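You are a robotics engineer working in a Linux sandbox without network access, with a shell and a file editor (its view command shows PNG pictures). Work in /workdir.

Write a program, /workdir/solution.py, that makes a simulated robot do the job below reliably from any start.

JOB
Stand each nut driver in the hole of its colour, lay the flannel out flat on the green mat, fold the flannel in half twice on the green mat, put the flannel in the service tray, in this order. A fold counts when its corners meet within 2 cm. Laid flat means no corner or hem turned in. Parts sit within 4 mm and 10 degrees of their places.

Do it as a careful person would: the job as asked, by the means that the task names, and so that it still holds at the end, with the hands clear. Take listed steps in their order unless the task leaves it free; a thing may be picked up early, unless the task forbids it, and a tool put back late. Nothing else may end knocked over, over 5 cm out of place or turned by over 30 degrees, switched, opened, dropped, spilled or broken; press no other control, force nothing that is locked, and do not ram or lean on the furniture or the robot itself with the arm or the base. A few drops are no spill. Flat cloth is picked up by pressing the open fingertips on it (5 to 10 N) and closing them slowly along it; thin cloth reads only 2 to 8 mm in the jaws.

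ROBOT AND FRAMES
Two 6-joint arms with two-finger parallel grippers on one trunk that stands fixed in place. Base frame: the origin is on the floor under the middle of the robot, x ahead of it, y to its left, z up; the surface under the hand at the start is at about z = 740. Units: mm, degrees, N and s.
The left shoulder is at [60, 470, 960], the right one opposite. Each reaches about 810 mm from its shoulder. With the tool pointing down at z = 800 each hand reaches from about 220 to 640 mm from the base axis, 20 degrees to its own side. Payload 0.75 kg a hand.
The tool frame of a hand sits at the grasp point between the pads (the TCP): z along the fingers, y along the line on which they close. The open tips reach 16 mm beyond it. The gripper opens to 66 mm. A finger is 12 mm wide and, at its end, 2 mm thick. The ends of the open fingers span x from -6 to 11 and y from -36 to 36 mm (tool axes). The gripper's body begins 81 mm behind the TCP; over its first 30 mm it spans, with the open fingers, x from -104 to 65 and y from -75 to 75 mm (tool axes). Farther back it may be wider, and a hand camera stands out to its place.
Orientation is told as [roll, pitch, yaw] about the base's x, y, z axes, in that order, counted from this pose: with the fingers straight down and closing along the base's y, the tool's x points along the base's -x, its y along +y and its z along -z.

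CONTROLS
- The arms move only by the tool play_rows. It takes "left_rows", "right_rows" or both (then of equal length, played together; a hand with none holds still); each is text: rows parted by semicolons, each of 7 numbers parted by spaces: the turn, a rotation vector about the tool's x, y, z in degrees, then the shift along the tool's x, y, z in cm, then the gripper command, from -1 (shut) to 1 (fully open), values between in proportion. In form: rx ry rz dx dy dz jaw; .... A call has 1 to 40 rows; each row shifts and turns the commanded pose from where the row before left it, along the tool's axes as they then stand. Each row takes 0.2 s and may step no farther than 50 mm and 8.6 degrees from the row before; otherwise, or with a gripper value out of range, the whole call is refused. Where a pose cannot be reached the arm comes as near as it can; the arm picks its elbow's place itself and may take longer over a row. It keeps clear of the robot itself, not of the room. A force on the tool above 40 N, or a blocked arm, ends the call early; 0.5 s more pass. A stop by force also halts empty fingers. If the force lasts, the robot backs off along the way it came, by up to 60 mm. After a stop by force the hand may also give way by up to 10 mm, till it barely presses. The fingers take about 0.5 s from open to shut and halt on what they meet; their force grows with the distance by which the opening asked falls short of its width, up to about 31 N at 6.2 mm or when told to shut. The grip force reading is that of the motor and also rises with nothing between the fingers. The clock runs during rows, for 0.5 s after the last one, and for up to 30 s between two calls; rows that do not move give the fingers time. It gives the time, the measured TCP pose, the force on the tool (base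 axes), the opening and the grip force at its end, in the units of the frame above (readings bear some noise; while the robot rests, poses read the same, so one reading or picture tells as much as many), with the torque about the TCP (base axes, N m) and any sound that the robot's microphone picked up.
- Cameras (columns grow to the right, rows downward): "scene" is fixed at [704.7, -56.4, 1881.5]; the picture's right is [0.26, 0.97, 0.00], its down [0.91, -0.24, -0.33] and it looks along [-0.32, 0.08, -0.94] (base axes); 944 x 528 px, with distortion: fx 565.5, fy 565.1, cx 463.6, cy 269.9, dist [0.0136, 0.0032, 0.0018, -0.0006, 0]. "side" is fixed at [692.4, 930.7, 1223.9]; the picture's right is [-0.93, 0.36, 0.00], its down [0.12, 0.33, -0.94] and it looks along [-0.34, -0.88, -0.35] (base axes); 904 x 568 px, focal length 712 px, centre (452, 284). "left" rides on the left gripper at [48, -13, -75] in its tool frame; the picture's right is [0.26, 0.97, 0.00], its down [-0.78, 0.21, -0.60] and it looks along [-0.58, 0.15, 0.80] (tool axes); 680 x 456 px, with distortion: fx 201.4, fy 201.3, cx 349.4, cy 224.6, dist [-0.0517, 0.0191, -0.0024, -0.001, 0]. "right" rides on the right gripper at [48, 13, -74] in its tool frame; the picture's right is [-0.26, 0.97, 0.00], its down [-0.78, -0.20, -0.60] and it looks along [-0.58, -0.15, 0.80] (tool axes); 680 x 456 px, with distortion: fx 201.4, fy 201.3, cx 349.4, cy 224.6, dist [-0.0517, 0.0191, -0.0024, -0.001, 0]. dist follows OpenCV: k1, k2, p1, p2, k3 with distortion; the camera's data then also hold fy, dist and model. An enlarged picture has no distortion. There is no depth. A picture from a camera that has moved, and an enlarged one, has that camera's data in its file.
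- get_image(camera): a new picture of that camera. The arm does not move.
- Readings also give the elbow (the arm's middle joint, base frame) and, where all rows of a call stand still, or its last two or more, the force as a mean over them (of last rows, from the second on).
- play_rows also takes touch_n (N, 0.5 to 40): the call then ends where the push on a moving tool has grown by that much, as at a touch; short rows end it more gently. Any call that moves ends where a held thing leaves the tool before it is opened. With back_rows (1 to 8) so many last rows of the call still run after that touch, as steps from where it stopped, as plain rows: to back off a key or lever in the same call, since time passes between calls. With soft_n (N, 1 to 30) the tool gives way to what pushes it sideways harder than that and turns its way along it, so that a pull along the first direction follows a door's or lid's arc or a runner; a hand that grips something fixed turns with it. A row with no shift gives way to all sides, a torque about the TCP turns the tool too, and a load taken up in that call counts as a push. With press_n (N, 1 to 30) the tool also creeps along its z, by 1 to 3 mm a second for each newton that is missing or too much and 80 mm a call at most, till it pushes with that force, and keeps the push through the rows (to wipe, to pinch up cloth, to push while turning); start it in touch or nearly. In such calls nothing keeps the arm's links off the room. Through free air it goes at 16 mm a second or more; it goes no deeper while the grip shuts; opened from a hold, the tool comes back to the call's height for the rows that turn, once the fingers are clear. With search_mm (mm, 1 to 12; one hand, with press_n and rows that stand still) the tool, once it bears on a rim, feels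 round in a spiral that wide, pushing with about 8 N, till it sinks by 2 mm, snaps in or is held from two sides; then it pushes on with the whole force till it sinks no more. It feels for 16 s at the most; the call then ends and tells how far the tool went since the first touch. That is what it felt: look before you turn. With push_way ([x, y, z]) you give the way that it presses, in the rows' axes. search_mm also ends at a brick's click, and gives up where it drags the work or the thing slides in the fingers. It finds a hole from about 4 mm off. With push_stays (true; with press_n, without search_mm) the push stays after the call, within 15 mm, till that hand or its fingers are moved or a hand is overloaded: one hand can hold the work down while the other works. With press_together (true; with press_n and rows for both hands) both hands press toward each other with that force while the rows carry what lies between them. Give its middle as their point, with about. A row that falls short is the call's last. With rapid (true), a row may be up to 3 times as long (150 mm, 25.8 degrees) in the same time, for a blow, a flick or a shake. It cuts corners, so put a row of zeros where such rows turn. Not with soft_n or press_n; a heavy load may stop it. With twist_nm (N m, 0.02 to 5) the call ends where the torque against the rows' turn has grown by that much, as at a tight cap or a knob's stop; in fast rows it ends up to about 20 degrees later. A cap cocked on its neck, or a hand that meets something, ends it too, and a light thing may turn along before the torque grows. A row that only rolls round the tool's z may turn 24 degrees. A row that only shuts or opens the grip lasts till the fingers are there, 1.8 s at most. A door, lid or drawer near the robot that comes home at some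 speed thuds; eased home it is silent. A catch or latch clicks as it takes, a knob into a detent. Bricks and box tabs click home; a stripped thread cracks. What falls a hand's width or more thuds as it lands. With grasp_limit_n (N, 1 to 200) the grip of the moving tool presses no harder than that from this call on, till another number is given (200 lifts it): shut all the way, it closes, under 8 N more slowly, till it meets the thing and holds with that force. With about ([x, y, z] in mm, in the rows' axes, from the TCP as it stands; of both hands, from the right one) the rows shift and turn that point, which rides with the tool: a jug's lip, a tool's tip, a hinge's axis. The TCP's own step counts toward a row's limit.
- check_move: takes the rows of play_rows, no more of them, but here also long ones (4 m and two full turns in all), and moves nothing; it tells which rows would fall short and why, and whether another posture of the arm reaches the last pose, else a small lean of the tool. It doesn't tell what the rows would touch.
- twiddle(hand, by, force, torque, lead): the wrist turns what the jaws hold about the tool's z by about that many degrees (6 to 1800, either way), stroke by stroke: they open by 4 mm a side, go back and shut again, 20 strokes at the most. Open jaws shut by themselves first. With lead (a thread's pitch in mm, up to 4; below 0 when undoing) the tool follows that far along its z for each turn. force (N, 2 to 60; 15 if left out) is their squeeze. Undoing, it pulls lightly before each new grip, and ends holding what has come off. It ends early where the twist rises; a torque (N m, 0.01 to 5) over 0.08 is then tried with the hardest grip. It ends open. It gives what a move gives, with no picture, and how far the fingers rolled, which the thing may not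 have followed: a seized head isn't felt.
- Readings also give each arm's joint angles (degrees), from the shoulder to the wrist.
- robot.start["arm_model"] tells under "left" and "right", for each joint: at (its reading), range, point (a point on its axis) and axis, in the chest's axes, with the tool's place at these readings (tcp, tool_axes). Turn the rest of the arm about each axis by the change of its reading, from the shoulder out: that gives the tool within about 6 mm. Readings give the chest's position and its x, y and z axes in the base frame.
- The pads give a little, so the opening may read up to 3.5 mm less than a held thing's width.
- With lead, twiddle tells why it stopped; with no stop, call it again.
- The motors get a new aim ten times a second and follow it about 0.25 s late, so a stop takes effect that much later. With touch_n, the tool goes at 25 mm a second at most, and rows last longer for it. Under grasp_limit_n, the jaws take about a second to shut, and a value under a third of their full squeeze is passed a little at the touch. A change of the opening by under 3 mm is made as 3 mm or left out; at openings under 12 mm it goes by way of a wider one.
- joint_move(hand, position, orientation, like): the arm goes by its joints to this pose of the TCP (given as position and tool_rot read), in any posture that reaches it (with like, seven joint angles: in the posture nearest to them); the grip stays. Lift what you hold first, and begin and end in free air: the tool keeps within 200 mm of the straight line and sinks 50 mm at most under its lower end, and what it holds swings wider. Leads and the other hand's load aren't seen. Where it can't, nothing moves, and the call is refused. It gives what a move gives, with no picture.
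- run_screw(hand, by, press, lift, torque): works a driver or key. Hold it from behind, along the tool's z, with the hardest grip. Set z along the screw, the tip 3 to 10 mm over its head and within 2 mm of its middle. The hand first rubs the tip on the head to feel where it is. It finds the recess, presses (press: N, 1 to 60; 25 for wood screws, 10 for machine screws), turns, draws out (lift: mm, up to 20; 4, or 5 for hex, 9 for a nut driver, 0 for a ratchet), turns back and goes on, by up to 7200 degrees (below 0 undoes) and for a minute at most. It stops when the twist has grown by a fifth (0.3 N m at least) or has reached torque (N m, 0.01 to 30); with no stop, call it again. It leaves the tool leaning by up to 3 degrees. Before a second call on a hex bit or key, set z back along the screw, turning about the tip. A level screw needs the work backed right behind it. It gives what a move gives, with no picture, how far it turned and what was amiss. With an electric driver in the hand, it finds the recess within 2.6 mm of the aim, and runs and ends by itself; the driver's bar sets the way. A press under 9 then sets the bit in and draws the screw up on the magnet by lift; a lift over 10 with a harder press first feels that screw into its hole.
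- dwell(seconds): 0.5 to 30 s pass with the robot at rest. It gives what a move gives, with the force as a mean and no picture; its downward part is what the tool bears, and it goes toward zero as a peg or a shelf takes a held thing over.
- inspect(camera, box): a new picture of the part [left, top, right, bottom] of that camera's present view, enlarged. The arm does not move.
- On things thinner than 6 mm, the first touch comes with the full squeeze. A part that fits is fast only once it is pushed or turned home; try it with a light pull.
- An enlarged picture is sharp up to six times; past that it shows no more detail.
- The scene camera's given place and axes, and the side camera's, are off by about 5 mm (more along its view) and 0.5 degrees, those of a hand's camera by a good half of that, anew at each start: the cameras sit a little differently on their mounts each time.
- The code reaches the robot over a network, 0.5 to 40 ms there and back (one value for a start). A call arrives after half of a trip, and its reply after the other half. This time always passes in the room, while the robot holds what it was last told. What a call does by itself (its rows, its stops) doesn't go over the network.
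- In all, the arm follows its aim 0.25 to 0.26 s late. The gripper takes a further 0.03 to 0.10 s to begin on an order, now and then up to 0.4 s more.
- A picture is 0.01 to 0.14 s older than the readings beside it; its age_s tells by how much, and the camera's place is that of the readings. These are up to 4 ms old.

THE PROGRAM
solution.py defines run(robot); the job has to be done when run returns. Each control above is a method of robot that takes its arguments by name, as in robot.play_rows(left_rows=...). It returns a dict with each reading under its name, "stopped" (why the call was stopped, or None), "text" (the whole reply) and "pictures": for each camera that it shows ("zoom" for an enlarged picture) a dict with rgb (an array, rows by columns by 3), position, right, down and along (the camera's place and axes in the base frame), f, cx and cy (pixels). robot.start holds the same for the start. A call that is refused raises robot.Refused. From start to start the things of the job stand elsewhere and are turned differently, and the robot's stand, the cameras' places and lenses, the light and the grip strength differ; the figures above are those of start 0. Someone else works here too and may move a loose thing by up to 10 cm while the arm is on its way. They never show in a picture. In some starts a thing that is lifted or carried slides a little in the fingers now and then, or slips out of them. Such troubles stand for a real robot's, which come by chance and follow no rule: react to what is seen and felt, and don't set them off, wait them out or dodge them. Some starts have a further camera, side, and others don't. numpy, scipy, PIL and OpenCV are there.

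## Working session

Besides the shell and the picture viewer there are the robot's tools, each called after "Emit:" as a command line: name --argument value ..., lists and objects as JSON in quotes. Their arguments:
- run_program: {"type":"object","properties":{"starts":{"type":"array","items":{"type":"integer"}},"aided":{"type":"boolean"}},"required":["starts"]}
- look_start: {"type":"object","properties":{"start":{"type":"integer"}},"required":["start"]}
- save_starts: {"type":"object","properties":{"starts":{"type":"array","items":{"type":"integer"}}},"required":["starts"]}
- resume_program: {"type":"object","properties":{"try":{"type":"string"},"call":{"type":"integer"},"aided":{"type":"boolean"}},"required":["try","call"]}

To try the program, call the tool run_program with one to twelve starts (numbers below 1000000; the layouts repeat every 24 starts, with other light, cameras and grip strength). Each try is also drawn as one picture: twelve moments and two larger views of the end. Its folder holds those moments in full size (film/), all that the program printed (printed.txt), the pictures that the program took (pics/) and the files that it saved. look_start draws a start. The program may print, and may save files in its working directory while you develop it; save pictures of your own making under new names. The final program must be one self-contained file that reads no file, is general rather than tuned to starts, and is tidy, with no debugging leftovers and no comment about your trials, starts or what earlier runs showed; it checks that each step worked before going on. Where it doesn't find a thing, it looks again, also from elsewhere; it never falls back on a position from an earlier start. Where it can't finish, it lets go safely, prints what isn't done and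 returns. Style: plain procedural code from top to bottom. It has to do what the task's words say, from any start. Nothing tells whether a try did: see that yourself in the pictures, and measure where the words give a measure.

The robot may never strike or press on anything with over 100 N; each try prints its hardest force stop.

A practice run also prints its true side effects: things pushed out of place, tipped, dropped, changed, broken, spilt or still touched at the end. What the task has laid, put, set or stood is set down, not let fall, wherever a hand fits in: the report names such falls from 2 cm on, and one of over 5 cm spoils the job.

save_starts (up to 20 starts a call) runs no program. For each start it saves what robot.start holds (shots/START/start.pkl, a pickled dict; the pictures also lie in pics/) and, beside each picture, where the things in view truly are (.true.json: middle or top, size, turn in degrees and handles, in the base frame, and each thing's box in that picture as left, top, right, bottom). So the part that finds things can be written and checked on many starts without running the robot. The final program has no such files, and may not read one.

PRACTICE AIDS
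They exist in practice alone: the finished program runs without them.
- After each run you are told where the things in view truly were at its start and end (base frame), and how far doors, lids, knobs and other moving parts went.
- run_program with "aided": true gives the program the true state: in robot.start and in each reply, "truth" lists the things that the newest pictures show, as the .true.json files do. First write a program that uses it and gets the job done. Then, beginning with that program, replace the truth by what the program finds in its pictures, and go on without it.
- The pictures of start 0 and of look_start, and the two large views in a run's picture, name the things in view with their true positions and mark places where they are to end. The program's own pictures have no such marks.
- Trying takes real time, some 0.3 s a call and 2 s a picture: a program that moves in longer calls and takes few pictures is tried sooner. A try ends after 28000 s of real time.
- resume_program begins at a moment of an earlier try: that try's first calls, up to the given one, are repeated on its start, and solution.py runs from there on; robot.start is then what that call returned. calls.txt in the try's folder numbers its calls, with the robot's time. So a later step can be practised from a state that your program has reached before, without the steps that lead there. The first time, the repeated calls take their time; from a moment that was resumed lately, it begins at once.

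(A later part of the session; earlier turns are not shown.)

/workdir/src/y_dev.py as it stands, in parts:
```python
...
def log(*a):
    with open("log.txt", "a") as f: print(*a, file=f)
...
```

```bash
cd /workdir; grep -an " 24[6-9]\.\| 25[0-9]\." runs/093_start79/calls.txt | cut -c1-400 | head -20; python3 - <<'E'
import glob,re
# find lines with large tracking error and no stop over recent runs
for f in sorted(glob.glob('/workdir/runs/0[5-9]*/log.txt')):
    n=0
    for l in open(f,errors='ignore'):
        if not l.startswith('['): continue
        for m in re.finditer(r' e\[([^\]]*)\]',l):
            try: v=[float(x) for x in m.group(1).split()]
            except: continue
            if sum(x*x for x in v)**.5>45 and 'press_n' not in l and 'stopped' not in l and 'short' not in l and n<2:
                print(f.split('/')[-2], l.strip()[:230]); n+=1
E
```

```text
154:154 246.8 s play_rows
155:155 248.2 s play_rows
156:156 252.4 s play_rows
157:157 254.2 s play_rows
158:158 256.1 s play_rows
159:159 256.1 s inspect
160:160 257.6 s play_rows
161:161 259.2 s play_rows
050_start4 [ 240  140.6] n0 {'joints': 1} | l [ 390.6   -2.9 1090.2] e[  1.6 -85.2 -39.8] q[-54   6 100   8   7 -91] F[ 1  0 -6] w1.9 g33
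050_start4 [ 242  141.3] n0 {'joints': 1} | r [ 408.2 -220.5 1283.4] e[ 20.  -12.8 153.4] q[ 36   7  38   2 100 -45] F[-4 -2 -6] w2.2 g34
053_start14 [ 726  375.9] n0 {'joints': 1} | l [386.5 240.7 931.3] e[142.2 140.9 -58.7] q[-35 -10 143  -1  -8   0] F[1 0 3] w66.0 g0
053_start5 [ 218  119.9] n0 {'joints': 1} | l [ 402.6  -52.3 1081.4] e[-36.9 -47.8 -48.6] q[-56  15  89   3  10 -89] F[-1  1 -5] w1.6 g32
053_start5 [ 220  120.6] n0 {'joints': 1} | r [ 444.  -242.8 1312.7] e[  7.   51.7 182.7] q[  31    4   42    2   90 -130] F[7 6 8] w1.5 g32
053_start7 [ 462  261.9] n0 {'joints': 1} | l [ 440.1  -18.6 1114.1] e[-48.4 -25.5 -15.9] q[-52  12  87   2  10 -92] F[-5  5 -2] w2.4 g33
053_start7 [ 464  262.7] n0 {'joints': 1} | r [ 490.7 -219.5 1315.5] e[  0.7  63.7 185.5] q[ 30   9  40  -1  81 150] F[6 3 6] w2.4 g33
074_start31 [ 281  290.0] n0 {'joints': 1} | l [452.7 230.7 950.9] e[ 82.3 176.4 -39.1] q[-32  -2 131  -2  -6   0] F[-3  2  2] w66.0 g0
074_start38 [ 402  370.6] n0 {'joints': 1} | l [ 281.5  110.6 1098.1] e[ -2.9 -70.7 -31.9] q[-59 -23 124   4  16 -93] F[ 0  0 -5] w1.8 g23
074_start38 [ 403  371.4] n0 {'joints': 1} | r [ 314.5 -140.  1274.6] e[ 30.4 -31.3 144.6] q[ 52   5  41   1 100 -97] F[-2 -4 -4] w2.4 g23
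074_start42 [1068  707.0] n0 {'joints': 1} | l [ 337.4 -131.9 1087.1] e[-54.8 -38.7 -42.9] q[-64  23  75   2  20 -87] F[-1  3 -4] w2.4 g33
074_start42 [1071  707.7] n0 {'joints': 1} | r [ 393.8 -274.6 1321.4] e[  5.5 108.5 191.4] q[ 32   1  39  -4 102  82] F[-5 -2 -8] w2.2 g28
074_start44 [ 447  382.1] n0 {'joints': 1} | l [423.4 211.5 957.1] e[ 173.4 -258.5  -32.9] q[-35  -5 130   0   5   0] F[ 2 -3 -4] w65.9 g0
074_start44 [ 883  611.6] n0 {'joints': 1} | l [ 301.7 -123.2 1083.8] e[-41.7 -26.4 -46.2] q[-67  18  84   0  12 -89] F[ 0  0 -4] w1.8 g30
075_start31 [ 579  474.8] n0 {'joints': 1} | l [642.4  22.8 951.5] e[62.2 -0.7 51.5] q[-38  45  59  -3  14  59] F[-1  1 -4] w2.7 g4
075_start31 [ 580  475.7] n0 {'joints': 1} | r [ 644.1 -331.4  954. ] e[61.9  2.5 54. ] q[ 14  38  52  -1  71 -74] F[-14  -4  -4] w2.1 g34
091_start49 [1749  976.9] n0 {'joints': 1} | l [437.6 200.7 955.4] e[125.3 183.  -34.6] q[-36  -2 129  -4  -4   5] F[-1  1  3] w65.9 g0
091_start50 [ 315  306.0] n18  | l [522.3 131.2 872.5] e[23.7 -2.9 58.7] q[-28  35  77 -28  52  79] F[-11  10  36] w65.5 g0
091_start50 [ 352  338.0] n18  | l [521.8 127.1 872.2] e[23.3 -6.5 58.4] q[-29  35  77 -28  52  79] F[-13  10  35] w65.0 g0
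091_start51 [ 442  338.4] n0 {'joints': 1} | l [ 394.5   -0.4 1102.5] e[  2.4 -81.4 -27.5] q[-54   5  98   4  11 -90] F[ 1 -1 -5] w1.8 g33
091_start51 [ 444  339.1] n0 {'joints': 1} | r [ 412.7 -218.  1276.8] e[ 22.   -9.  146.8] q[34  6 41  3 97 34] F[5 4 9] w2.2 g33
091_start53 [ 358  314.7] n0 {'joints': 1} | l [443.6 209.8 956.3] e[109.3 181.1 -33.7] q[-34  -2 130   6  -4  -5] F[0 0 3] w65.9 g0
091_start55 [1007  665.9] n0 {'joints': 1} | l [640.2  24.  952. ] e[152.   -1.1 150. ] q[-38  45  59  -2  14  54] F[ 0  1 -4] w2.3 g28
091_start55 [1010  666.8] n0 {'joints': 1} | r [ 644.2 -325.3  949.3] e[152.6   4.4 147.3] q[ 14  39  52  -1  71 -73] F[-15  -3  -3] w1.8 g28
091_start62 [1138  728.4] n0 {'joints': 1} | l [385.3 237.1 931.9] e[140.2 137.  -58.1] q[-36 -10 142  -2  -8   0] F[1 0 4] w65.9 g0
091_start62 [1342  806.8] n0 {'joints': 1} | l [ 286.4   96.8 1102.1] e[  2.  -85.4 -27.9] q[-59 -21 124   6  10 -95] F[-1  0 -4] w1.9 g34
091_start66 [ 308  315.0] n0 {'joints': 1} | l [483.1  79.5 919.4] e[  52.2 -177.6  111.6] q[-44  11 117 -29  -2 -29] F[-4  2  1] w66.0 g0
091_start66 [1413 1153.4] n0 {'joints': 1} | l [430.9 153.4 956.8] e[131.8 144.9 -33.2] q[-39  -7 136   7  -8  -1] F[ 1 -1  2] w66.0 g0
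093_start72 [ 942  525.2] n46  | l [294.6  51.1 741.9] e[  5.4  -2.  -68.1] q[-62  42  86   1  50  -3] F[-2  4  8] w0.0 g17 | r [ 290.5 -319.4  740.5] e[  3.8   0.9 -69.5] q[ 31  18 136   5  26  -4] F[-3 -3 14] w0.0 g16
093_start72 [ 942  525.2] n46  | l [294.6  51.1 741.9] e[  5.4  -2.  -68.1] q[-62  42  86   1  50  -3] F[-2  4  8] w0.0 g17 | r [ 290.5 -319.4  740.5] e[  3.8   0.9 -69.5] q[ 31  18 136   5  26  -4] F[-3 -3 14] w0.0 g16
093_start73 [ 852  546.7] n46  | l [330.4  12.7 740. ] e[ -2.2  -0.6 -70. ] q[-59  52  65   0  63   0] F[-6  9 10] w0.0 g25 | r [ 328.5 -360.8  740.3] e[  3.    0.6 -69.7] q[ 24  20 133  -3  27  -6] F[-7 -5 20] w0.0 g23
093_start73 [ 852  546.7] n46  | l [330.4  12.7 740. ] e[ -2.2  -0.6 -70. ] q[-59  52  65   0  63   0] F[-6  9 10] w0.0 g25 | r [ 328.5 -360.8  740.3] e[  3.    0.6 -69.7] q[ 24  20 133  -3  27  -6] F[-7 -5 20] w0.0 g23
093_start74 [1221  709.2] n46  | l [ 418.3 -134.   743.6] e[  9.1   0.  -66.4] q[-59  63  53  -1  24   6] F[-7 11  6] w0.0 g26 | r [ 403.4 -509.4  742. ] e[ -0.6  -1.9 -68. ] q[ -7  25 121   1  34   1] F[-9  2 22] w0.0 g26
093_start74 [1221  709.2] n46  | l [ 418.3 -134.   743.6] e[  9.1   0.  -66.4] q[-59  63  53  -1  24   6] F[-7 11  6] w0.0 g26 | r [ 403.4 -509.4  742. ] e[ -0.6  -1.9 -68. ] q[ -7  25 121   1  34   1] F[-9  2 22] w0.0 g26
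093_start75 [ 791  510.8] n46  | l [354.1 103.2 742.1] e[  3.   -2.1 -67.9] q[-51  41  88   1  52   1] F[-6  6  9] w0.0 g25 | r [ 354.4 -276.3  740.4] e[  2.4  -0.3 -69.6] q[ 33  26 120   2  33  -4] F[-3 -2 10] w0.0 g26
093_start75 [ 791  510.8] n46  | l [354.1 103.2 742.1] e[  3.   -2.1 -67.9] q[-51  41  88   1  52   1] F[-6  6  9] w0.0 g25 | r [ 354.4 -276.3  740.4] e[  2.4  -0.3 -69.6] q[ 33  26 120   2  33  -4] F[-3 -2 10] w0.0 g26
093_start76 [1066  541.4] n0 {'joints': 1} | l [ 387.   -11.9 1103.2] e[ -3.6 -92.5 -26.8] q[-55   6  98   3   9 -86] F[ 0 -1 -4] w1.7 g29
093_start76 [1069  542.1] n0 {'joints': 1} | r [ 412.4 -217.5 1281.5] e[ 23.1  -8.  151.5] q[ 36   6  40   2  97 -38] F[3 2 5] w2.1 g29
093_start77 [ 515  384.5] n0 {'joints': 1} | l [ 399.3  -64.1 1096.4] e[-42.7 -61.9 -33.6] q[-57  16  85   4  13 -89] F[ 1  0 -6] w1.7 g33
093_start77 [ 517  385.2] n0 {'joints': 1} | r [ 448.2 -239.6 1302.7] e[  7.6  52.6 172.7] q[ 31   4  42   2  87 -51] F[-2  0 -6] w2.4 g32
093_start78 [1276  681.1] n46  | l [287.9 -32.5 741.2] e[  6.1  -1.  -68.8] q[-66  56  58   0  66  -2] F[-1  2  7] w0.0 g19 | r [ 288.4 -409.4  741.6] e[  2.9  -0.2 -68.4] q[ 16  14 145  -4  21  -1] F[-9 -3 36] w0.0 g20
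093_start78 [1276  681.1] n46  | l [287.9 -32.5 741.2] e[  6.1  -1.  -68.8] q[-66  56  58   0  66  -2] F[-1  2  7] w0.0 g19 | r [ 288.4 -409.4  741.6] e[  2.9  -0.2 -68.4] q[ 16  14 145  -4  21  -1] F[-9 -3 36] w0.0 g20
093_start79 [ 270  252.4] n27  | l [601.1 219.7 867.3] e[ -36.1 -144.   -52.7] q[ -25   28  100   -7    1 -127] F[ 7 -2 -5] w22.0 g31
093_start79 [ 272  254.2] n5  | l [637.9 210.6 839.2] e[ -48.8 -153.6  -67.9] q[ -24   37   90   13    3 -147] F[-8  6  2] w22.0 g31
093_start86 [ 750  512.4] n46  | l [270.2 192.3 741.9] e[  2.5   1.7 -68.1] q[-53  26 120   1  32  -3] F[-6  5 20] w0.0 g24 | r [ 260.8 -176.8  740.6] e[  0.3   1.8 -69.4] q[ 55  26 118   2  33  -4] F[-5 -6 16] w0.0 g26
093_start86 [ 750  512.4] n46  | l [270.2 192.3 741.9] e[  2.5   1.7 -68.1] q[-53  26 120   1  32  -3] F[-6  5 20] w0.0 g24 | r [ 260.8 -176.8  740.6] e[  0.3   1.8 -69.4] q[ 55  26 118   2  33  -4] F[-5 -6 16] w0.0 g26
093_start90 [ 671  417.2] n0 {'joints': 1} | l [435.3 223.7 961.8] e[ 185.3 -246.3  -28.2] q[-33  -4 128   1   8   2] F[ 5 -4 -2] w65.9 g0
093_start90 [1149  629.8] n46  | l [320.2 -79.9 740.7] e[  2.7  -3.8 -69.3] q[-64  61  49   1  63   1] F[ 1 -2  6] w0.0 g26 | r [ 325.9 -448.7  742.1] e[  4.2  -0.6 -67.9] q[  7  16 139  -5  22  -2] F[-5  0 28] w0.0 g24
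094_start5 [ 419  279.1] n46  | l [528.   13.2 742.5] e[  3.5  -1.3 -67.5] q[-44  64  45  -1  51   4] F[-11  11   8] w0.0 g23 | r [ 530.4 -345.5  742.3] e[  3.8  -2.9 -67.7] q[15 43 83  2 51 -6] F[-8 -3 11] w0.0 g26
094_start5 [ 419  279.1] n46  | l [528.   13.2 742.5] e[  3.5  -1.3 -67.5] q[-44  64  45  -1  51   4] F[-11  11   8] w0.0 g23 | r [ 530.4 -345.5  742.3] e[  3.8  -2.9 -67.7] q[15 43 83  2 51 -6] F[-8 -3 11] w0.0 g26
099_start5 [  29  339.2] n72  | r [ 359.  -359.   772.3] e[  3.3 -96.  -37.7] q[ 20  17 127   2  35   7] F[ 3  2 -4] w0.0 g25
```

```bash
cd /workdir; cat > solution.py <<'E'
def run(robot):
    print(robot.start["stopped"], "|", " ".join(l for l in robot.start["text"].split("\n") if not l.startswith(("left_", "right_", "chest", "t:")))[:900])
E
```

```text
(no output)
```

Emit:
resume_program --try "runs/093_start79" --call 156

```text
start 79: the program ran to its end; ended at 252 s after 0 calls; force stops 0; side effects: driver red is still touched; picture: runs/101_start79/film.png
truly, at the start (base frame, mm): service tray middle [563.0, 232.0, 769.0], turned -90.0 degrees; red nut driver middle [544.0, 163.0, 756.0], turned -90.0 degrees; orange nut driver middle [543.0, 347.0, 756.0], turned -90.0 degrees; yellow nut driver middle [543.0, 117.0, 756.0], turned -90.0 degrees; green nut driver middle [543.0, 255.0, 756.0], turned -90.0 degrees; blue nut driver middle [544.0, 301.0, 756.0], turned -90.0 degrees; black nut driver middle [543.0, 209.0, 756.0], turned -90.0 degrees; flannel middle [482.0, -147.0, 761.0], its own corners [[569.0, -154.0, 754.0], [513.0, -261.0, 742.0], [412.0, -246.0, 741.0], [516.0, -48.0, 741.0]], 21% lying open; green mat top [590.0, -178.0, 740.0], turned -90.0 degrees; service tray top [542.0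, 232.0, 746.0], turned -90.0 degrees
truly, at the end (base frame, mm): service tray middle [563.0, 232.0, 769.0], turned -90.0 degrees; red nut driver middle [605.0, 234.0, 854.0], turned 29.0 degrees; orange nut driver middle [683.0, 310.0, 813.0], turned 91.0 degrees; yellow nut driver middle [683.0, 257.0, 813.0], turned 90.0 degrees; green nut driver middle [683.0, 206.0, 813.0], turned 90.0 degrees; blue nut driver middle [684.0, 154.0, 813.0], turned 105.0 degrees; black nut driver middle [684.0, 103.0, 813.0], turned 80.0 degrees; flannel middle [482.0, -147.0, 761.0], its own corners [[569.0, -154.0, 754.0], [513.0, -261.0, 742.0], [412.0, -246.0, 741.0], [516.0, -48.0, 741.0]], 21% lying open; green mat top [590.0, -178.0, 740.0], turned -90.0 degrees; service tray top [542.0, 232.0, 746.0], turned -90.0 degrees; folded blue work t-shirt middle [614.0, 571.0, 769.0], turned -89.0 degrees; folded blue work t-shirt middle [631.0, 576.0, 749.0], turned -91.0 degrees
None | left hand out of reach, approached as far as the arm can: row 18 (row 18: joint 6 at its end (1 is at the shoulder); short by 13.0 mm and 7.0 degrees) left joints allow a turn about the tool's z of: [360.0, -210.0]
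```

```bash
cd /workdir && ls src dev | head -150 && wc -l src/* && cat src/d_motion.py
```

```text
dev:
arm.py
base.py
build.py
c1.py
c10.py
c2.py
c3.py
c4.py
c5.py
c6.py
c7.py
c8.py
c9.py
calib.py
calib2.py
calib_res.pkl
cols.py
e1515.py
f2.sh
fl.sh
flats.pkl
l_folding_mid.py
l_folding_onehand.py
l_folding_prev.py
last.sh
lg.sh
lib.py
m0.jpg
m1.jpg
m1.py
m2.jpg
m2.py
m3.jpg
m3.py
m4.py
m5.py
m6.py
m7.py
m_tmp.py
mk.sh
mock.py
mont.py
montage.py
ms.sh
mt.sh
mx.sh
nt.sh
old_j1.py
old_k2.py
pick.py
raw.py
res.py
rounds.py
rows.pkl
sl.sh
src_1015
src_1200
src_1320
src_1440
src_1515
sub.py
t1.py
t10.py
t11.py
t12.py
t13.py
t14.py
t15.py
t16.py
t2.py
t20.py
t21.py
t22.py
t23.py
t24.py
t3.py
t30.py
t4.py
t40.py
t41.py
t42.py
t43.py
t44.py
t45.py
t46.py
t47.py
t48.py
t49.py
t5.py
t50.py
t51.py
t52.py
t53.py
t54.py
t55.py
t6.py
t60.py
t61.py
t7.py
t8.py
t9.py
tc.py
v1.jpg
v2.jpg
v_0.jpg
v_10.jpg
v_14.jpg
v_2.jpg
v_3.jpg
v_7.jpg
vv.py
x.sh
x1.py
x_air.py
zoom.py

src:
a_geometry.py
b_cameras.py
c_landmarks.py
d_motion.py
e_survey.py
f_drivers.py
g_standing.py
h_cloth_sight.py
i_hanging_sight.py
j_cloth_moves.py
k_spreading.py
l_folding.py
m_stowing.py
y_dev.py
z_run.py
   193 src/a_geometry.py
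   115 src/b_cameras.py
   239 src/c_landmarks.py
   297 src/d_motion.py
    64 src/e_survey.py
   232 src/f_drivers.py
   194 src/g_standing.py
   179 src/h_cloth_sight.py
    66 src/i_hanging_sight.py
   331 src/j_cloth_moves.py
   282 src/k_spreading.py
   228 src/l_folding.py
    73 src/m_stowing.py
    86 src/y_dev.py
    26 src/z_run.py
  2605 total
# ---------------------------------------------------------------- moving the arms
# The joints stick: each comes to rest short of its command. So the command leads the wanted
# angle in the direction of travel, by a lag that is learned on the way.

USUAL_LAG = np.array([[-0.25, -1.0, -0.7, -0.5, -0.35, -0.6], [0.25, 0.3, 0.7, 0.5, 0.35, 0.6]])
GRIPPER_CORNERS = np.array([[x, side * y, z] for side in (-1, 1) for x, y, z in (
    (5, 36, 16), (14, 38, -15), (22, 42, -45), (65, 45, -81), (0, 75, -81), (0, 75, -92), (-104, 25, -81), (-55, 0, -70))], float)
GRIPPER_FACES = ConvexHull(GRIPPER_CORNERS).equations
TRAVEL_Z = 915.0


def read_pose(reply, hand):
    axes = Rotation.from_euler("xyz", reply[hand + "_tool_rot"], degrees=True).as_matrix() @ FINGERS_DOWN
    return np.array(reply[hand + "_position"], float), axes


def note(reply):
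    S.last = reply
    for hand in HANDS:
        rounded = np.delete(reply[hand + "_joint angles"], 2) * JOINT_SIGN[hand]
        S.reading[hand] = solve_near(hand, *read_pose(reply, hand), rounded, TCP, 3.0, AS_READ)


def forget_calibration():
    S.model = {hand: np.zeros(11) for hand in HANDS}
    S.mount = {name: np.zeros(6) for name in HANDS + ("scene",)}
    S.holes = {}


def begin(robot):
    S.robot, S.reading, S.tray, S.standing, S.lying = robot, {}, None, set(), {}
    forget_calibration()
    note(robot.start)
    S.goal = dict(S.reading)
    S.command = {hand: read_pose(robot.start, hand) for hand in HANDS}
    S.lead = {hand: np.zeros(6) for hand in HANDS}
    S.lag = {hand: USUAL_LAG.copy() for hand in HANDS}
    S.opening = {hand: FULLY_OPEN for hand in HANDS}
    S.adrift = {hand: True for hand in HANDS}
    S.misses = {hand: 0 for hand in HANDS}
    S.lens = {"scene": robot.start["pictures"]["scene"]}
    for hand in HANDS:
        place, axes = S.command[hand]
        S.lens[hand] = shifted(robot.start["pictures"][hand], axes.T, -axes.T @ place)


def width(hand):
    return S.last[hand + "_width"]


def now_at(hand, point=TIP):
    return tool_pose(hand, S.reading[hand], point)


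def aimed_at(hand, point=TIP):
    return tool_pose(hand, S.goal[hand], point)


def go_by_joints(hand, q):
    """Command joint angles outright, which needs no straight path; returns whether that worked."""
    place, axes = tool_pose(hand, q, TCP, AS_READ)
    angles = Rotation.from_matrix(axes @ FINGERS_DOWN).as_euler("xyz", degrees=True)
    try:
        note(S.robot.joint_move(hand=hand, position=place.tolist(), orientation=angles.tolist(),
                                like=np.insert(q * JOINT_SIGN[hand], 2, 0.0).tolist()))
    except S.robot.Refused as refusal:
        log("joint move refused", refusal)  # DEV
        return False
    S.command[hand], S.adrift[hand] = (place, axes), bool(S.last["stopped"])
    report([hand], 0, {"joints": 1}, S.last["stopped"])  # DEV
    return not S.adrift[hand]


def bulge(hand, q):
    """How far the fingertips stray from the straight line when the joints go to these angles."""
    ends = [tool_pose(hand, angles, TIP)[0] for angles in (S.reading[hand], q, (S.reading[hand] + q) / 2)]
    return length(ends[2] - (ends[0] + ends[1]) / 2)


def rows_for(commands, openings):
    """Rows of text, the pose that each leaves commanded and the command that each belongs to."""
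    rows, poses, sources = {hand: [] for hand in commands}, {hand: [S.command[hand]] for hand in commands}, []
    for i in range(len(next(iter(commands.values())))):
        aims = {hand: tool_pose(hand, commands[hand][i], TCP, AS_READ) for hand in commands}
        moves = {hand: (aims[hand][0] - poses[hand][-1][0], turn_of(poses[hand][-1][1].T @ aims[hand][1]))
                 for hand in commands}
        parts = max(int(max(length(shift) / 49.5, length(turn) / 8.5)) + 1 for shift, turn in moves.values())
        sources += [i] * parts
        for hand, (shift, turn) in moves.items():
            for _ in range(parts):
                place, axes = poses[hand][-1]
                jaw = 2 * openings[hand][i] / FULLY_OPEN - 1
                rows[hand].append(" ".join("%.4f" % v for v in (*turn / parts, *axes.T @ shift / parts / 10, jaw)))
                poses[hand].append((place + shift / parts, axes @ turned(turn / parts)))
    return rows, poses, sources


def play(commands, openings, **options):
    """Play commanded joint angles as rows; returns why the robot stopped early, or None."""
    rows, poses, sources = rows_for(commands, openings)
    for first in range(0, len(sources), 40):
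        note(S.robot.play_rows(**{hand + "_rows": "; ".join(rows[hand][first:first + 40]) for hand in rows}, **options))
        stopped, short = S.last["stopped"], re.search(r"row (\d+)[^()]*short", S.last["text"])
        for hand in commands:
            S.command[hand] = poses[hand][min(first + 40, len(sources))]
            S.opening[hand] = openings[hand][-1]
        report(commands, len(sources), options, stopped or (short and "fell short"))  # DEV
        if short and not stopped:
            i = sources[first + int(short.group(1)) - 1]
            if "this posture" in S.last["text"] and "body" not in S.last["text"] and all(
                    bulge(hand, commands[hand][i]) < 15 and go_by_joints(hand, commands[hand][i]) for hand in commands):
                rest = [{hand: values[hand][i + 1:] for hand in commands} for values in (commands, openings)]
                return play(*rest, **options)
            stopped = "out of reach"
        if stopped or "press_n" in options:
            for hand in commands:
                axes = S.command[hand][1]
                S.goal[hand] = S.reading[hand]
                place, read_axes = tool_pose(hand, S.goal[hand] + S.lead[hand], TCP, AS_READ)
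                S.command[hand] = (place, axes if length(turn_of(axes.T @ read_axes)) < 3 else read_axes)
                S.adrift[hand] = True
        if stopped:
            return stopped
    return None


def follow(paths, opening=None, **options):
    """Move through joint angles, one row each, the hands together."""
    count = max(len(path) for path in paths.values())
    commands, openings = {}, {}
    for hand, path in paths.items():
        commands[hand] = []
        for q in list(path) + [path[-1]] * (count - len(path)):
            if np.abs(q - S.goal[hand]).max() > 1e-6:
                S.lead[hand] = np.clip(S.lead[hand] + 8 * (q - S.goal[hand]), *S.lag[hand])
            S.goal[hand] = q
            commands[hand].append(q + S.lead[hand])
        openings[hand] = np.broadcast_to(S.opening[hand] if opening is None else opening, count)
    return play(commands, openings, **options)


def anchor(hand):
    """In free air, set the command afresh after a stop has left it unknown."""
    q = S.reading[hand]
    if S.adrift[hand] and go_by_joints(hand, q + S.lead[hand]):
        S.goal[hand] = q


def settle(hands, tolerance=2.0, point=TIP):
    """In free air, nudge the joints that are off until the tool has come to where it is wanted."""
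    for turn in range(4):
        commands = {}
        for hand in hands:
            if np.abs(S.goal[hand] - S.reading[hand]).max() > 3:
                S.goal[hand] = solve_near(hand, *aimed_at(hand, point), S.reading[hand], point)
            miss, lead, lag = S.goal[hand] - S.reading[hand], S.lead[hand], S.lag[hand]
            pushing = np.array([lead <= lag[0] + 1e-6, lead >= lag[1] - 1e-6])
            if turn == 0 and not S.adrift[hand]:
                lag[:] = np.sort(np.clip(lag + 0.4 * miss * pushing, USUAL_LAG - 1.2, USUAL_LAG + 1.2), 0)
            place = now_at(hand, point)[0]
            if length(place - aimed_at(hand, point)[0]) > tolerance:
                _, _, spins, points = arm_chain(hand, S.reading[hand])
                matters = np.radians(np.abs(miss)) * length(np.cross(spins, place - points)) > 0.4 * tolerance
                middle, half = lag.mean(0), 0.4 * (lag[1] - lag[0])
                nudged = np.where(miss > 0, np.maximum(lead + 0.8 * miss, middle + half),
                                  np.minimum(lead + 0.8 * miss, middle - half))
                S.lead[hand] = np.where(matters, nudged, lead)
                if matters.any():
                    commands[hand] = [S.goal[hand] + S.lead[hand]]
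        if not commands or play(commands, {hand: [S.opening[hand]] for hand in commands}):
            return


def line(hand, start, place, axes=None, point=TIP, step=36.0, count=None):
    """Joint angles along a straight line from those at `start`."""
    from_place, from_axes = tool_pose(hand, start, point)
    turn = np.zeros(3) if axes is None else turn_of(from_axes.T @ axes)
    count = count or int(max(length(place - from_place) / step, length(turn) / 6.5)) + 1
    path = [start]
    for share in np.arange(1, count + 1) / count:
        aim = from_place + share * (place - from_place)
        path.append(solve_near(hand, aim, from_axes @ turned(share * turn), path[-1], point))
    return path[1:]


def move(hand, place, axes=None, point=TIP, step=36.0, opening=None, **options):
    return follow({hand: line(hand, S.goal[hand], place, axes, point, step)}, opening, **options)


def headroom(hand, q, load=(), ground=830.0):
    """How far the gripper and its load are above the ground and the things that stand on it."""
    points, as_read = (place + np.vstack([GRIPPER_CORNERS, *load]) @ axes.T
                       for place, axes in (tool_pose(hand, q), tool_pose(hand, q, TCP, AS_READ)))
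    tops = np.where(np.minimum(points[:, 0], as_read[:, 0]) < 182, 864.0, ground)
    if S.holes:
        if ground > 730:
            tops[within(S.tray, TRAY_OUTSIDE, points, 60 if ground > 785 else 0)] = 778.0
        elif not within(S.tray, TRAY_INSIDE, tool_pose(hand, q, TIP)[0], -45):
            tops[within(S.tray, TRAY_OUTSIDE, points)] = 765.0
        tops[within(S.tray, ((-25, -165), (25, 165)), points, 15)] = RAIL_Z + 8
        for colour in S.standing:
            tops[length(points[:, :2] - S.holes[colour]) < 42] = 888.0
    return (points[:, 2] - tops).min()


def arms_apart(hand, q):
    """The width of the widest upright gap between this arm and the other one as it stands."""
    ways, spread = direction(np.arange(0, 360, 10.0)), []
    for arm, angles in ((hand, q), (other_hand(hand), S.reading[other_hand(hand)])):
        place, axes, _, joints = arm_chain(arm, angles)
        spread.append(((place + GRIPPER_CORNERS @ axes.T)[:, :2] @ ways, joints[:, :2] @ ways))
    return np.max(np.minimum(spread[0][0].min(0), spread[0][1].min(0) - 45) - np.maximum(spread[1][0].max(0), spread[1][1].max(0) + 45))


def swing(hand, start, end, load=(), spare=20.0, step=40.0):
    """Joint angles from one posture to another, raised where the gripper would come too low."""
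    poses = [tool_pose(hand, start + share * (end - start)) for share in np.linspace(0, 1, 13)]
    count = int(12 * max(max(length(b[0] - a[0]) / step, length(turn_of(a[1].T @ b[1])) / 7.0)
                         for a, b in zip(poses, poses[1:]))) + 1
    count = max(count, int(np.abs(end - start).max() / 9) + 1)
    path = start + np.linspace(0, 1, count + 1)[:, None] * (end - start)
    for _ in range(3):
        lack = np.array([max(0.0, spare - headroom(hand, q, load)) for q in path])
        lack[[0, -1]] = 0
        if lack.max() < 2:
            break
        rows = np.arange(len(path))
        lift = np.max(lack[:, None] - 15.0 * np.abs(rows[:, None] - rows), 0).clip(0)
        for i in rows[1:-1]:
            place, axes = tool_pose(hand, path[i])
            path[i] = solve_near(hand, place + lift[i] * UP, axes, path[i], TCP, 1.5)
    return list(path[1:])


def rise(hand, start, z):
    """Joint angles that take the fingertips straight up to a height, if they are lower."""
    tip = tool_pose(hand, start, TIP)[0]
    return line(hand, start, at_height(tip, z)) if tip[2] < z - 2 else [start]


def travel(hand, end, opening=None, floor=TRAVEL_Z):
    """Take an empty hand up, across and down to a posture."""
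    for attempt in range(3):
        up = rise(hand, S.goal[hand], floor + 60 * attempt)
        down = rise(hand, end, floor + 60 * attempt)[::-1]
        if S.adrift[hand]:
            follow({hand: up})
            anchor(hand)
            up = [S.goal[hand]]
        if attempt == 2 and go_by_joints(hand, down[0]):
            S.goal[hand], up = down[0], down[:1]
        stopped = follow({hand: up + swing(hand, up[-1], down[0]) + down[1:] + [end]}, opening)
        if not stopped:
            if np.abs(S.reading[hand] - end).max() > 12 and bulge(hand, end) < 25:
                go_by_joints(hand, end + S.lead[hand])
            return
    raise Trouble("the %s arm was stopped on its way: %s" % (hand, stopped))


def nearest_posture(hand, options):
    return min(options, key=lambda q: np.abs(q - S.goal[hand]).sum())


def set_opening(hands, opening, rows=2, **options):
    return follow({hand: [S.goal[hand]] * rows for hand in hands}, opening, **options)


def parking(hand, region):
    """A posture near the shoulder in which the hand hides nothing of a region from above."""
    outline = cv2.convexHull(project(camera_at("scene"), region).astype(np.float32))
    for inward in (0, 25, 50, 75):
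        yaw = -inward if hand == "left" else inward
        place = at_height(SHOULDER[hand][:2] + 190 * direction(yaw), 990)
        q = nearest_posture(hand, postures(hand, place, tool_axes(yaw)))
        position, axes = tool_pose(hand, q)
        pixels = project(camera_at("scene"), position + GRIPPER_CORNERS @ axes.T)
        if all(cv2.pointPolygonTest(outline, tuple(pixel), True) < -4 for pixel in pixels):
            break
    return q


def park(hands, region):
    for hand in hands:
        q = parking(hand, region)
        if np.abs(q - S.goal[hand]).max() > 3:
            travel(hand, q)


def mat_corners(margin=0.0):
    return at_height(from_frame(S.mat, (MAT_HALF + margin) * np.array([[-1, -1], [1, -1], [1, 1], [-1, 1]])), TABLE_Z)


def tray_corners(margin=0.0):
    (x0, y0), (x1, y1) = np.add(TRAY_OUTSIDE, [[-margin], [margin]])
    return at_height(from_frame(S.tray, [[x0, y0], [x1, y0], [x1, y1], [x0, y1]]), TRAY_FLOOR_Z)
```

```bash
cd /workdir && cat src/j_cloth_moves.py
```

```text
# ---------------------------------------------------------------- handling the flannel

PINCH_OPENING, SWEEP_OPENING, HANDS_APART = 38.0, 44.0, 235.0
SWEEP_TILTS = (1.5, -1.0, 4.0, -3.0)  # a hand goes on to the next after a miss
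PATS = np.array([[26, 26], [9, 30], [30, 9], [9, 9]])  # how far from a corner, along both its edges


class Mishap(Trouble):
    """The flannel was missed or lost, and has to be looked at afresh."""


def reaching(hand, place, twist):
    """The posture at a place with the fingers leaning outward no more than is needed, or None."""
    for lean in range(0, 100, 2):
        axes = tool_axes(bearing(hand, place), lean) @ about_z(-twist)
        for q in postures(hand, place, axes, TIP, 1):
            if q[2] > 36 and abs(q[3]) < 90:
                return q
    return None


def reach_at(hand, height):
    """How far from its shoulder a hand can carry the flannel at a height above the mat."""
    for radius in range(min(810, int(700 + height)), 500, -5):
        if reaching(hand, at_height(SHOULDER[hand][:2] + [radius, 0], TABLE_Z + height), 0) is not None:
            break
    return radius - 5.0


def yaw_of(hand):
    """Where the hand would face if its lean away from the shoulder were taken out."""
    place, axes = aimed_at(hand)
    side = at_height(across(direction(bearing(hand, place))), 0)
    return bearing(hand, place) + np.degrees(np.arctan2(side @ -axes[:, 0], side @ axes[:, 1]))


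def holds_cloth(hand):
    return 0.7 < width(hand) < 25


def carry(paths):
    """Follow paths with the flannel. The fingers hardly feel it, so only the next look tells whether it was lost."""
    for _ in range(4):
        stopped = follow(paths)
        if not stopped or all(np.abs(path[-1] - S.reading[hand]).max() < 4 for hand, path in paths.items()):
            return
        if "left the tool" not in stopped:
            break
        done = np.argmin(sum(length(np.array(path) - S.reading[hand]) for hand, path in paths.items()))
        paths = {hand: path[done + 1:] or path[-1:] for hand, path in paths.items()}
        for hand in paths:
            anchor(hand)
    raise Mishap(stopped)


def glide(stations, yaws=None, step=26.0):
    """Carry the flannel through stations, each with a place for every hand, leaning as the reach needs."""
    routes = {hand: np.array([aimed_at(hand)[0]] + [station[hand] for station in stations]) for hand in stations[0]}
    run = np.r_[0, np.cumsum(np.max([length(np.diff(places, axis=0)) for places in routes.values()], 0) + 1e-6)]
    first = {hand: yaw_of(hand) for hand in routes}
    spin = {hand: wrap(yaws[hand] - first[hand]) if yaws else 0.0 for hand in routes}
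    count = int(max(run[-1] / step, *(abs(angle) / 7 for angle in spin.values()))) + 1
    paths = {}
    for hand, places in routes.items():
        q, paths[hand] = S.goal[hand], []
        for share in np.arange(1, count + 1) / count:
            place = np.array([np.interp(share * run[-1], run, places[:, i]) for i in range(3)])
            twist = np.clip(first[hand] + share * spin[hand] - bearing(hand, place), -150, 150)
            ideal, axes = reaching(hand, place, twist), tool_pose(hand, q)[1]
            turn = np.zeros(3) if ideal is None else turn_of(axes.T @ tool_pose(hand, ideal)[1])
            q = solve_near(hand, place, axes @ turned(turn * min(1.0, 14.0 / (length(turn) + 1e-9))), q)
            paths[hand].append(q)
    carry(paths)


def above_mat(place, height):
    return at_height(place, TABLE_Z + height)


def abreast(left, span, height, way=None):
    """A station with the left hand over a place and the right hand a span from it, by default along the mat."""
    way = S.mat[2] - 90 if way is None else way
    return {"left": above_mat(left, height), "right": above_mat(left[:2] + span * direction(way), height)}


def span_of(where=now_at):
    return length(where("left")[0] - where("right")[0])


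def hang_up(left, height, yaws):
    """Raise the flannel that both hands hold, till it hangs between them along the mat."""
    start, gap = aimed_at("left")[0], aimed_at("right")[0] - aimed_at("left")[0]
    span, way = max(length(gap) - 20, HANDS_APART), heading(gap)
    glide([abreast(start[:2] + share ** 2 * (left - start[:2]), span, 60 + np.sqrt(share) * (height - 60),
                   way + share * wrap(S.mat[2] - 90 - way)) for share in (0.1, 0.3, 0.5, 0.75, 1)], yaws)


def stretch():
    """Part the hands till the flannel holds them back; returns the span at which it is just straight."""
    left = aimed_at("left")[0]
    slack = np.clip(span_of(aimed_at) - span_of(), -4, 4)
    while span_of(aimed_at) - span_of() < slack + 8:
        if span_of() > LONG_SIDE + 45:
            raise Mishap("the flannel does not hang between the hands")
        glide([abreast(left, span_of(aimed_at) + 13, left[2] - TABLE_Z)])
    log("SPAN", span_of()); snap()  # DEV
    return span_of()


def tipped(axes, toward, angle):
    """These axes, turned so that the fingertips point more toward a heading."""
    return turned(angle * at_height(direction(toward - 90), 0)) @ axes


def low_pose(hand, spots, yaw, toward=0.0, tilt=0.0, ground=TABLE_Z, most=48):
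    """The least lean with which the fingertips can touch the ground at these spots, or None."""
    outward = 1 if abs(wrap(yaw - bearing(hand, spots[0]))) <= 90 else -1
    for lean in range(0, most + 1, 4):
        axes = tipped(tool_axes(yaw, outward * lean), toward, tilt)
        options = [[q for q in postures(hand, at_height(spot, ground - 6), axes, TIP, 1)
                    if q[2] > 34 and abs(q[3]) < 100 and headroom(hand, q, ground=TABLE_Z - 20) > 0] for spot in spots]
        if all(options):
            return SimpleNamespace(hand=hand, spot=spots[0], yaw=yaw, lean=lean, axes=axes, posture=options[0][0])
    return None


def facing(hand, place, line_heading):
    """Of the two ways along a line, the one that leads away from the shoulder."""
    return bearing(hand, place) + wrap(line_heading - bearing(hand, place), 180)


def plan_pinch(hand, cloth, target, shun=()):
    """Where and how both fingers can press on the cloth nearest to a target; None if out of reach."""
    grid = target + np.stack(np.mgrid[-60:61:2, -60:61:2], -1).reshape(-1, 2)
    grid = grid[within(S.mat, (-MAT_HALF, MAT_HALF), grid, -3)]
    feet = np.array([[x, y] for x in (-5, 5) for y in (-PINCH_OPENING / 2 - 1.5, PINCH_OPENING / 2 + 1.5)])
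    plans = []
    for turn in np.arange(-90, 90, 7.5) if len(grid) else []:
        yaw = bearing(hand, target) + turn
        cramped = value_at(cloth, cloth.depth, grid[:, None] + from_frame(np.array([0, 0, yaw]), feet)).min(1) < 4
        plan = not cramped.all() and low_pose(hand, [grid[np.argmin(length(grid - target) + 1000 * cramped)]], yaw)
        if plan and arms_apart(hand, plan.posture) > 38:
            plan.cost = length(plan.spot - target) + 0.25 * plan.lean + 0.04 * abs(turn)
            plan.cost += sum(max(0.0, 20 - 0.5 * abs(wrap(yaw - failed, 180))) for failed in shun)
            plans.append(plan)
    return min(plans, key=lambda plan: plan.cost, default=None)


def plan_sweep(hand, edge, inward, yaw):
    """How one finger, on the mat before an edge, can sweep all layers up against the other; None if out of reach."""
    spots = [edge + (share * SWEEP_OPENING - 6) * direction(inward) for share in (0.5, 1)]
    plan = low_pose(hand, spots, yaw, inward, SWEEP_TILTS[S.misses[hand] % len(SWEEP_TILTS)])
    if plan:
        plan.inward = inward
    return plan


def hover(plans, cloth, opening, top):
    """Bring the open fingers over their spots; returns whether the flannel still lies as it was seen."""
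    for plan in plans:
        travel(plan.hand, line(plan.hand, plan.posture, above_mat(plan.spot, top + 20))[-1], opening, TABLE_Z + top + 80)
    settle([plan.hand for plan in plans], 2.0)
    return lies_as_before(cloth)


def close_on_cloth(plans, paths, openings, press, regrips=0):
    """Shut the fingers while they press on the mat and follow their paths, and lift them; returns whether that went through.

    The grip stays weak where the last bit of the order is left out; only opening a little cures that.
    """
    down = list(unit(sum(plan.axes.T @ -UP for plan in plans)))
    stopped = follow(paths, openings, press_n=press, push_way=down)
    if stopped and "left the tool" in stopped:
        stopped = follow({hand: path[-4:] for hand, path in paths.items()}, 0.0, press_n=press, push_way=down)
    if stopped:
        log("CLOSE STOPPED")  # DEV
        let_go(list(paths), openings[0])
        return False
    for _ in range(regrips):
        weak = [hand for hand in paths if S.last[hand + "_grasp_force"] < 12 and width(hand) < 5]
        if weak:
            follow({hand: [S.goal[hand]] * 4 for hand in weak}, [10, 0, 0, 0], press_n=4.0, push_way=down)
    log("GRIP", [(plan.hand, int(plan.yaw), plan.lean, plan.spot, now_at(plan.hand)[0], width(plan.hand)) for plan in plans])  # DEV
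    draw_off({hand: 38 * UP for hand in paths}, 9)
    for hand in paths:
        anchor(hand)
    log("HELD", "sweep" if hasattr(plans[0], "inward") else "pinch", [(width(hand), int(S.last[hand + "_grasp_force"])) for hand in paths])  # DEV
    return True


def pinch(plan, cloth, top):
    """Pinch up a ridge of the top layer; returns whether that worked."""
    if not hover([plan], cloth, PINCH_OPENING, top):
        return False
    move(plan.hand, above_mat(plan.spot, 2), plan.axes, step=7)
    openings = PINCH_OPENING * np.r_[1, np.linspace(1, 0, 6), 0]
    return close_on_cloth([plan], {plan.hand: [S.goal[plan.hand]] * 8}, openings, 7.0) and holds_cloth(plan.hand)


def sweep(plans, cloth):
    """Take an edge, with all its layers, between the fingers; returns whether that worked."""
    shares, paths = np.r_[0, 0, np.linspace(0, 0.7, 8), 1, 1, 1, 1], {}
    if not hover(plans, cloth, SWEEP_OPENING, 20.0):
        return False
    follow({plan.hand: line(plan.hand, S.goal[plan.hand], above_mat(plan.spot, 4), count=6) for plan in plans})
    for plan in plans:
        q, paths[plan.hand] = S.goal[plan.hand], []
        for share in shares:
            place = above_mat(plan.spot + share * SWEEP_OPENING / 2 * direction(plan.inward), 4)
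            q = solve_near(plan.hand, place, tipped(plan.axes, plan.inward, 6.0 * share ** 1.5), q)
            paths[plan.hand].append(q)
    if not close_on_cloth(plans, paths, SWEEP_OPENING * (1 - shares), 4.0, 3):
        return False
    empty = [hand for hand in HANDS if width(hand) < 0.4]
    for hand in empty:
        S.misses[hand] += 1
    if empty:
        log("SWEEP MISSED", empty, S.misses); tipsnap(half=60)  # DEV
        draw_off({hand: -20 * UP for hand in HANDS}, 9)
        leave_edge()
    return not empty


def draw_off(shifts, step):
    follow({hand: line(hand, S.goal[hand], aimed_at(hand)[0] + shift, step=step) for hand, shift in shifts.items()})


def slide(cloth, spots, shift, turn=0.0):
    """Press both fingertips on the flannel at the first spot in reach, slide it along the mat, and then turn it."""
    spots = np.array(spots)[value_at(cloth, cloth.depth, spots) > 42]
    plans = (low_pose(hand, [spot, spot + shift], bearing(hand, spot + shift) - turn / 2) for spot in spots for hand in HANDS[::-1])
    plan = next(filter(None, plans), None)
    log("slide", shift, turn, plan and (plan.hand, plan.spot, plan.lean))  # DEV
    if plan and hover([plan], cloth, FULLY_OPEN, 25.0):
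        hand, end = plan.hand, above_mat(plan.spot + shift + 6 * unit(shift), 4)
        move(hand, above_mat(plan.spot, 4), step=7)
        path = [S.goal[hand]] * 3 + line(hand, S.goal[hand], end, step=8)
        for angle in np.linspace(0, turn, int(abs(turn) / 6) + 1)[1:]:
            path.append(solve_near(hand, end, about_z(angle) @ plan.axes, path[-1]))
        follow({hand: path}, press_n=3.0, push_way=list(plan.axes.T @ -UP))
        draw_off({hand: 60 * UP}, 12)


def let_go(hands, opening=30.0):
    """Open the fingers where they are and draw them up out of the cloth."""
    set_opening(hands, opening)
    draw_off({hand: 60 * UP for hand in hands}, 15)


def lead_edge(ends, way, height, tilt, most=48, ahead=0.0):
    """Lead a held edge along a heading to each hand's place, the fingertips trailing by a tilt as far as the reach allows."""
    poses = {}
    for hand, end in ends.items():
        yaw = yaw_of(hand) + wrap(way + 90 - yaw_of(hand), 180)
        spots = [end[:2], end[:2] + ahead * direction(way)]
        options = (low_pose(hand, spots, yaw, way + 180, less, TABLE_Z + height + 4, most) for less in range(tilt, -61, -5))
        pose = next(filter(None, options), None)
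        poses[hand] = (above_mat(end, height), pose.axes if pose else None)
        log("lead edge", hand, to_frame(S.mat, end), height, tilt, pose and (pose.lean, int(np.degrees(np.arcsin(-pose.axes[:2, 2] @ direction(way))))))  # DEV
    count = max(len(line(hand, S.goal[hand], *poses[hand], step=14)) for hand in ends)
    carry({hand: line(hand, S.goal[hand], *poses[hand], count=count) for hand in ends})


def leave_edge(hands=HANDS):
    """Open the fingers while they rise, so that the edge springs flat."""
    follow({hand: line(hand, S.goal[hand], aimed_at(hand)[0] + 12 * UP, count=5) for hand in hands}, [12, 24, 40, 56, 64])
    draw_off({hand: 30 * UP for hand in hands}, 12)


def come_over(spots, poses, height):
    """Bring the shut fingertips over the first of these spots, in the first pose that reaches all; returns that, or None."""
    hands = HANDS if to_frame(S.mat, spots[0])[1] > 60 else HANDS[::-1]
    plan = next(filter(None, (low_pose(hand, spots, *pose) for hand in hands for pose in poses(hand))), None)
    log("come over", len(spots), to_frame(S.mat, spots[0]), plan and (plan.hand, plan.lean))  # DEV
    if plan:
        if arms_apart(plan.hand, plan.posture) < 60:
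            park([other_hand(plan.hand)], mat_corners(10))
        travel(plan.hand, line(plan.hand, plan.posture, above_mat(plan.spot, height))[-1], 0.0, TABLE_Z + 60)
        settle([plan.hand], 2.0)
    return plan


def comb(start, way, tilt=3.0):
    """Hold the top layer down with one finger, and with the other stroke out along a heading what is turned in."""
    plan = come_over([start, start + FULLY_OPEN / 2 * direction(way)], lambda hand: [(facing(hand, start, way + 90), way, tilt)], 40)
    if plan:
        hand, openings = plan.hand, np.r_[0, 0, np.linspace(0, FULLY_OPEN, 8), FULLY_OPEN]
        move(hand, above_mat(start, 7), step=8)
        places = (above_mat(start + half * direction(way), 7 + half * np.radians(tilt)) for half in openings / 2)
        follow({hand: [line(hand, S.goal[hand], place)[-1] for place in places]}, openings, press_n=3.0, push_way=list(plan.axes.T @ -UP))
        draw_off({hand: 45 * UP}, 12)
        anchor(hand)


def pat(spots):
    """Pat these spots with the shut fingertips, so that creases lie flat."""
    plan = come_over(spots, lambda hand: [(bearing(hand, spots[0]), S.mat[2] + 180, tilt) for tilt in (0, 10, 20, 30)], 32)
    if plan:
        path = [S.goal[plan.hand]]
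        for spot in spots:
            for height in (32, 32, 20, 9, 0, -5, -5, 10, 24, 32):
                path += line(plan.hand, path[-1], above_mat(spot, height), plan.axes)
        follow({plan.hand: path[3:]})
        move(plan.hand, above_mat(spots[-1], 70), step=20, opening=30.0)


def pat_corner(cloth, way):
    """Pat the corner that lies farthest along a heading."""
    pat(outermost(cloth, way) - PATS @ [direction(way - 45), direction(way + 45)])


def put_down():
    """After a mishap, lower whatever may still hang in the fingers on to the mat and let it go."""
    hands = [hand for hand in HANDS if S.opening[hand] == 0]
    spots = from_frame(S.mat, np.linspace([-40, 0], [-150, 190], 20))
    for _ in range(2):
        try:
            for hand in hands:
                anchor(hand)
            if hands and max(aimed_at(hand)[0][2] for hand in hands) > TABLE_Z + 70:
                spot = spots[np.argmax(distance_from(hands[0], spots) < 730)]
                if len(hands) == 2:
                    spot = from_frame(S.mat, np.maximum(to_frame(S.mat, spot), [-200, HANDS_APART / 2]))
                stations = (abreast(spot, HANDS_APART * (len(hands) - 1), height) for height in (300, 60))
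                glide([{hand: station[hand] for hand in hands} for station in stations])
            break
        except Mishap:
            continue
    let_go(hands or HANDS)
```

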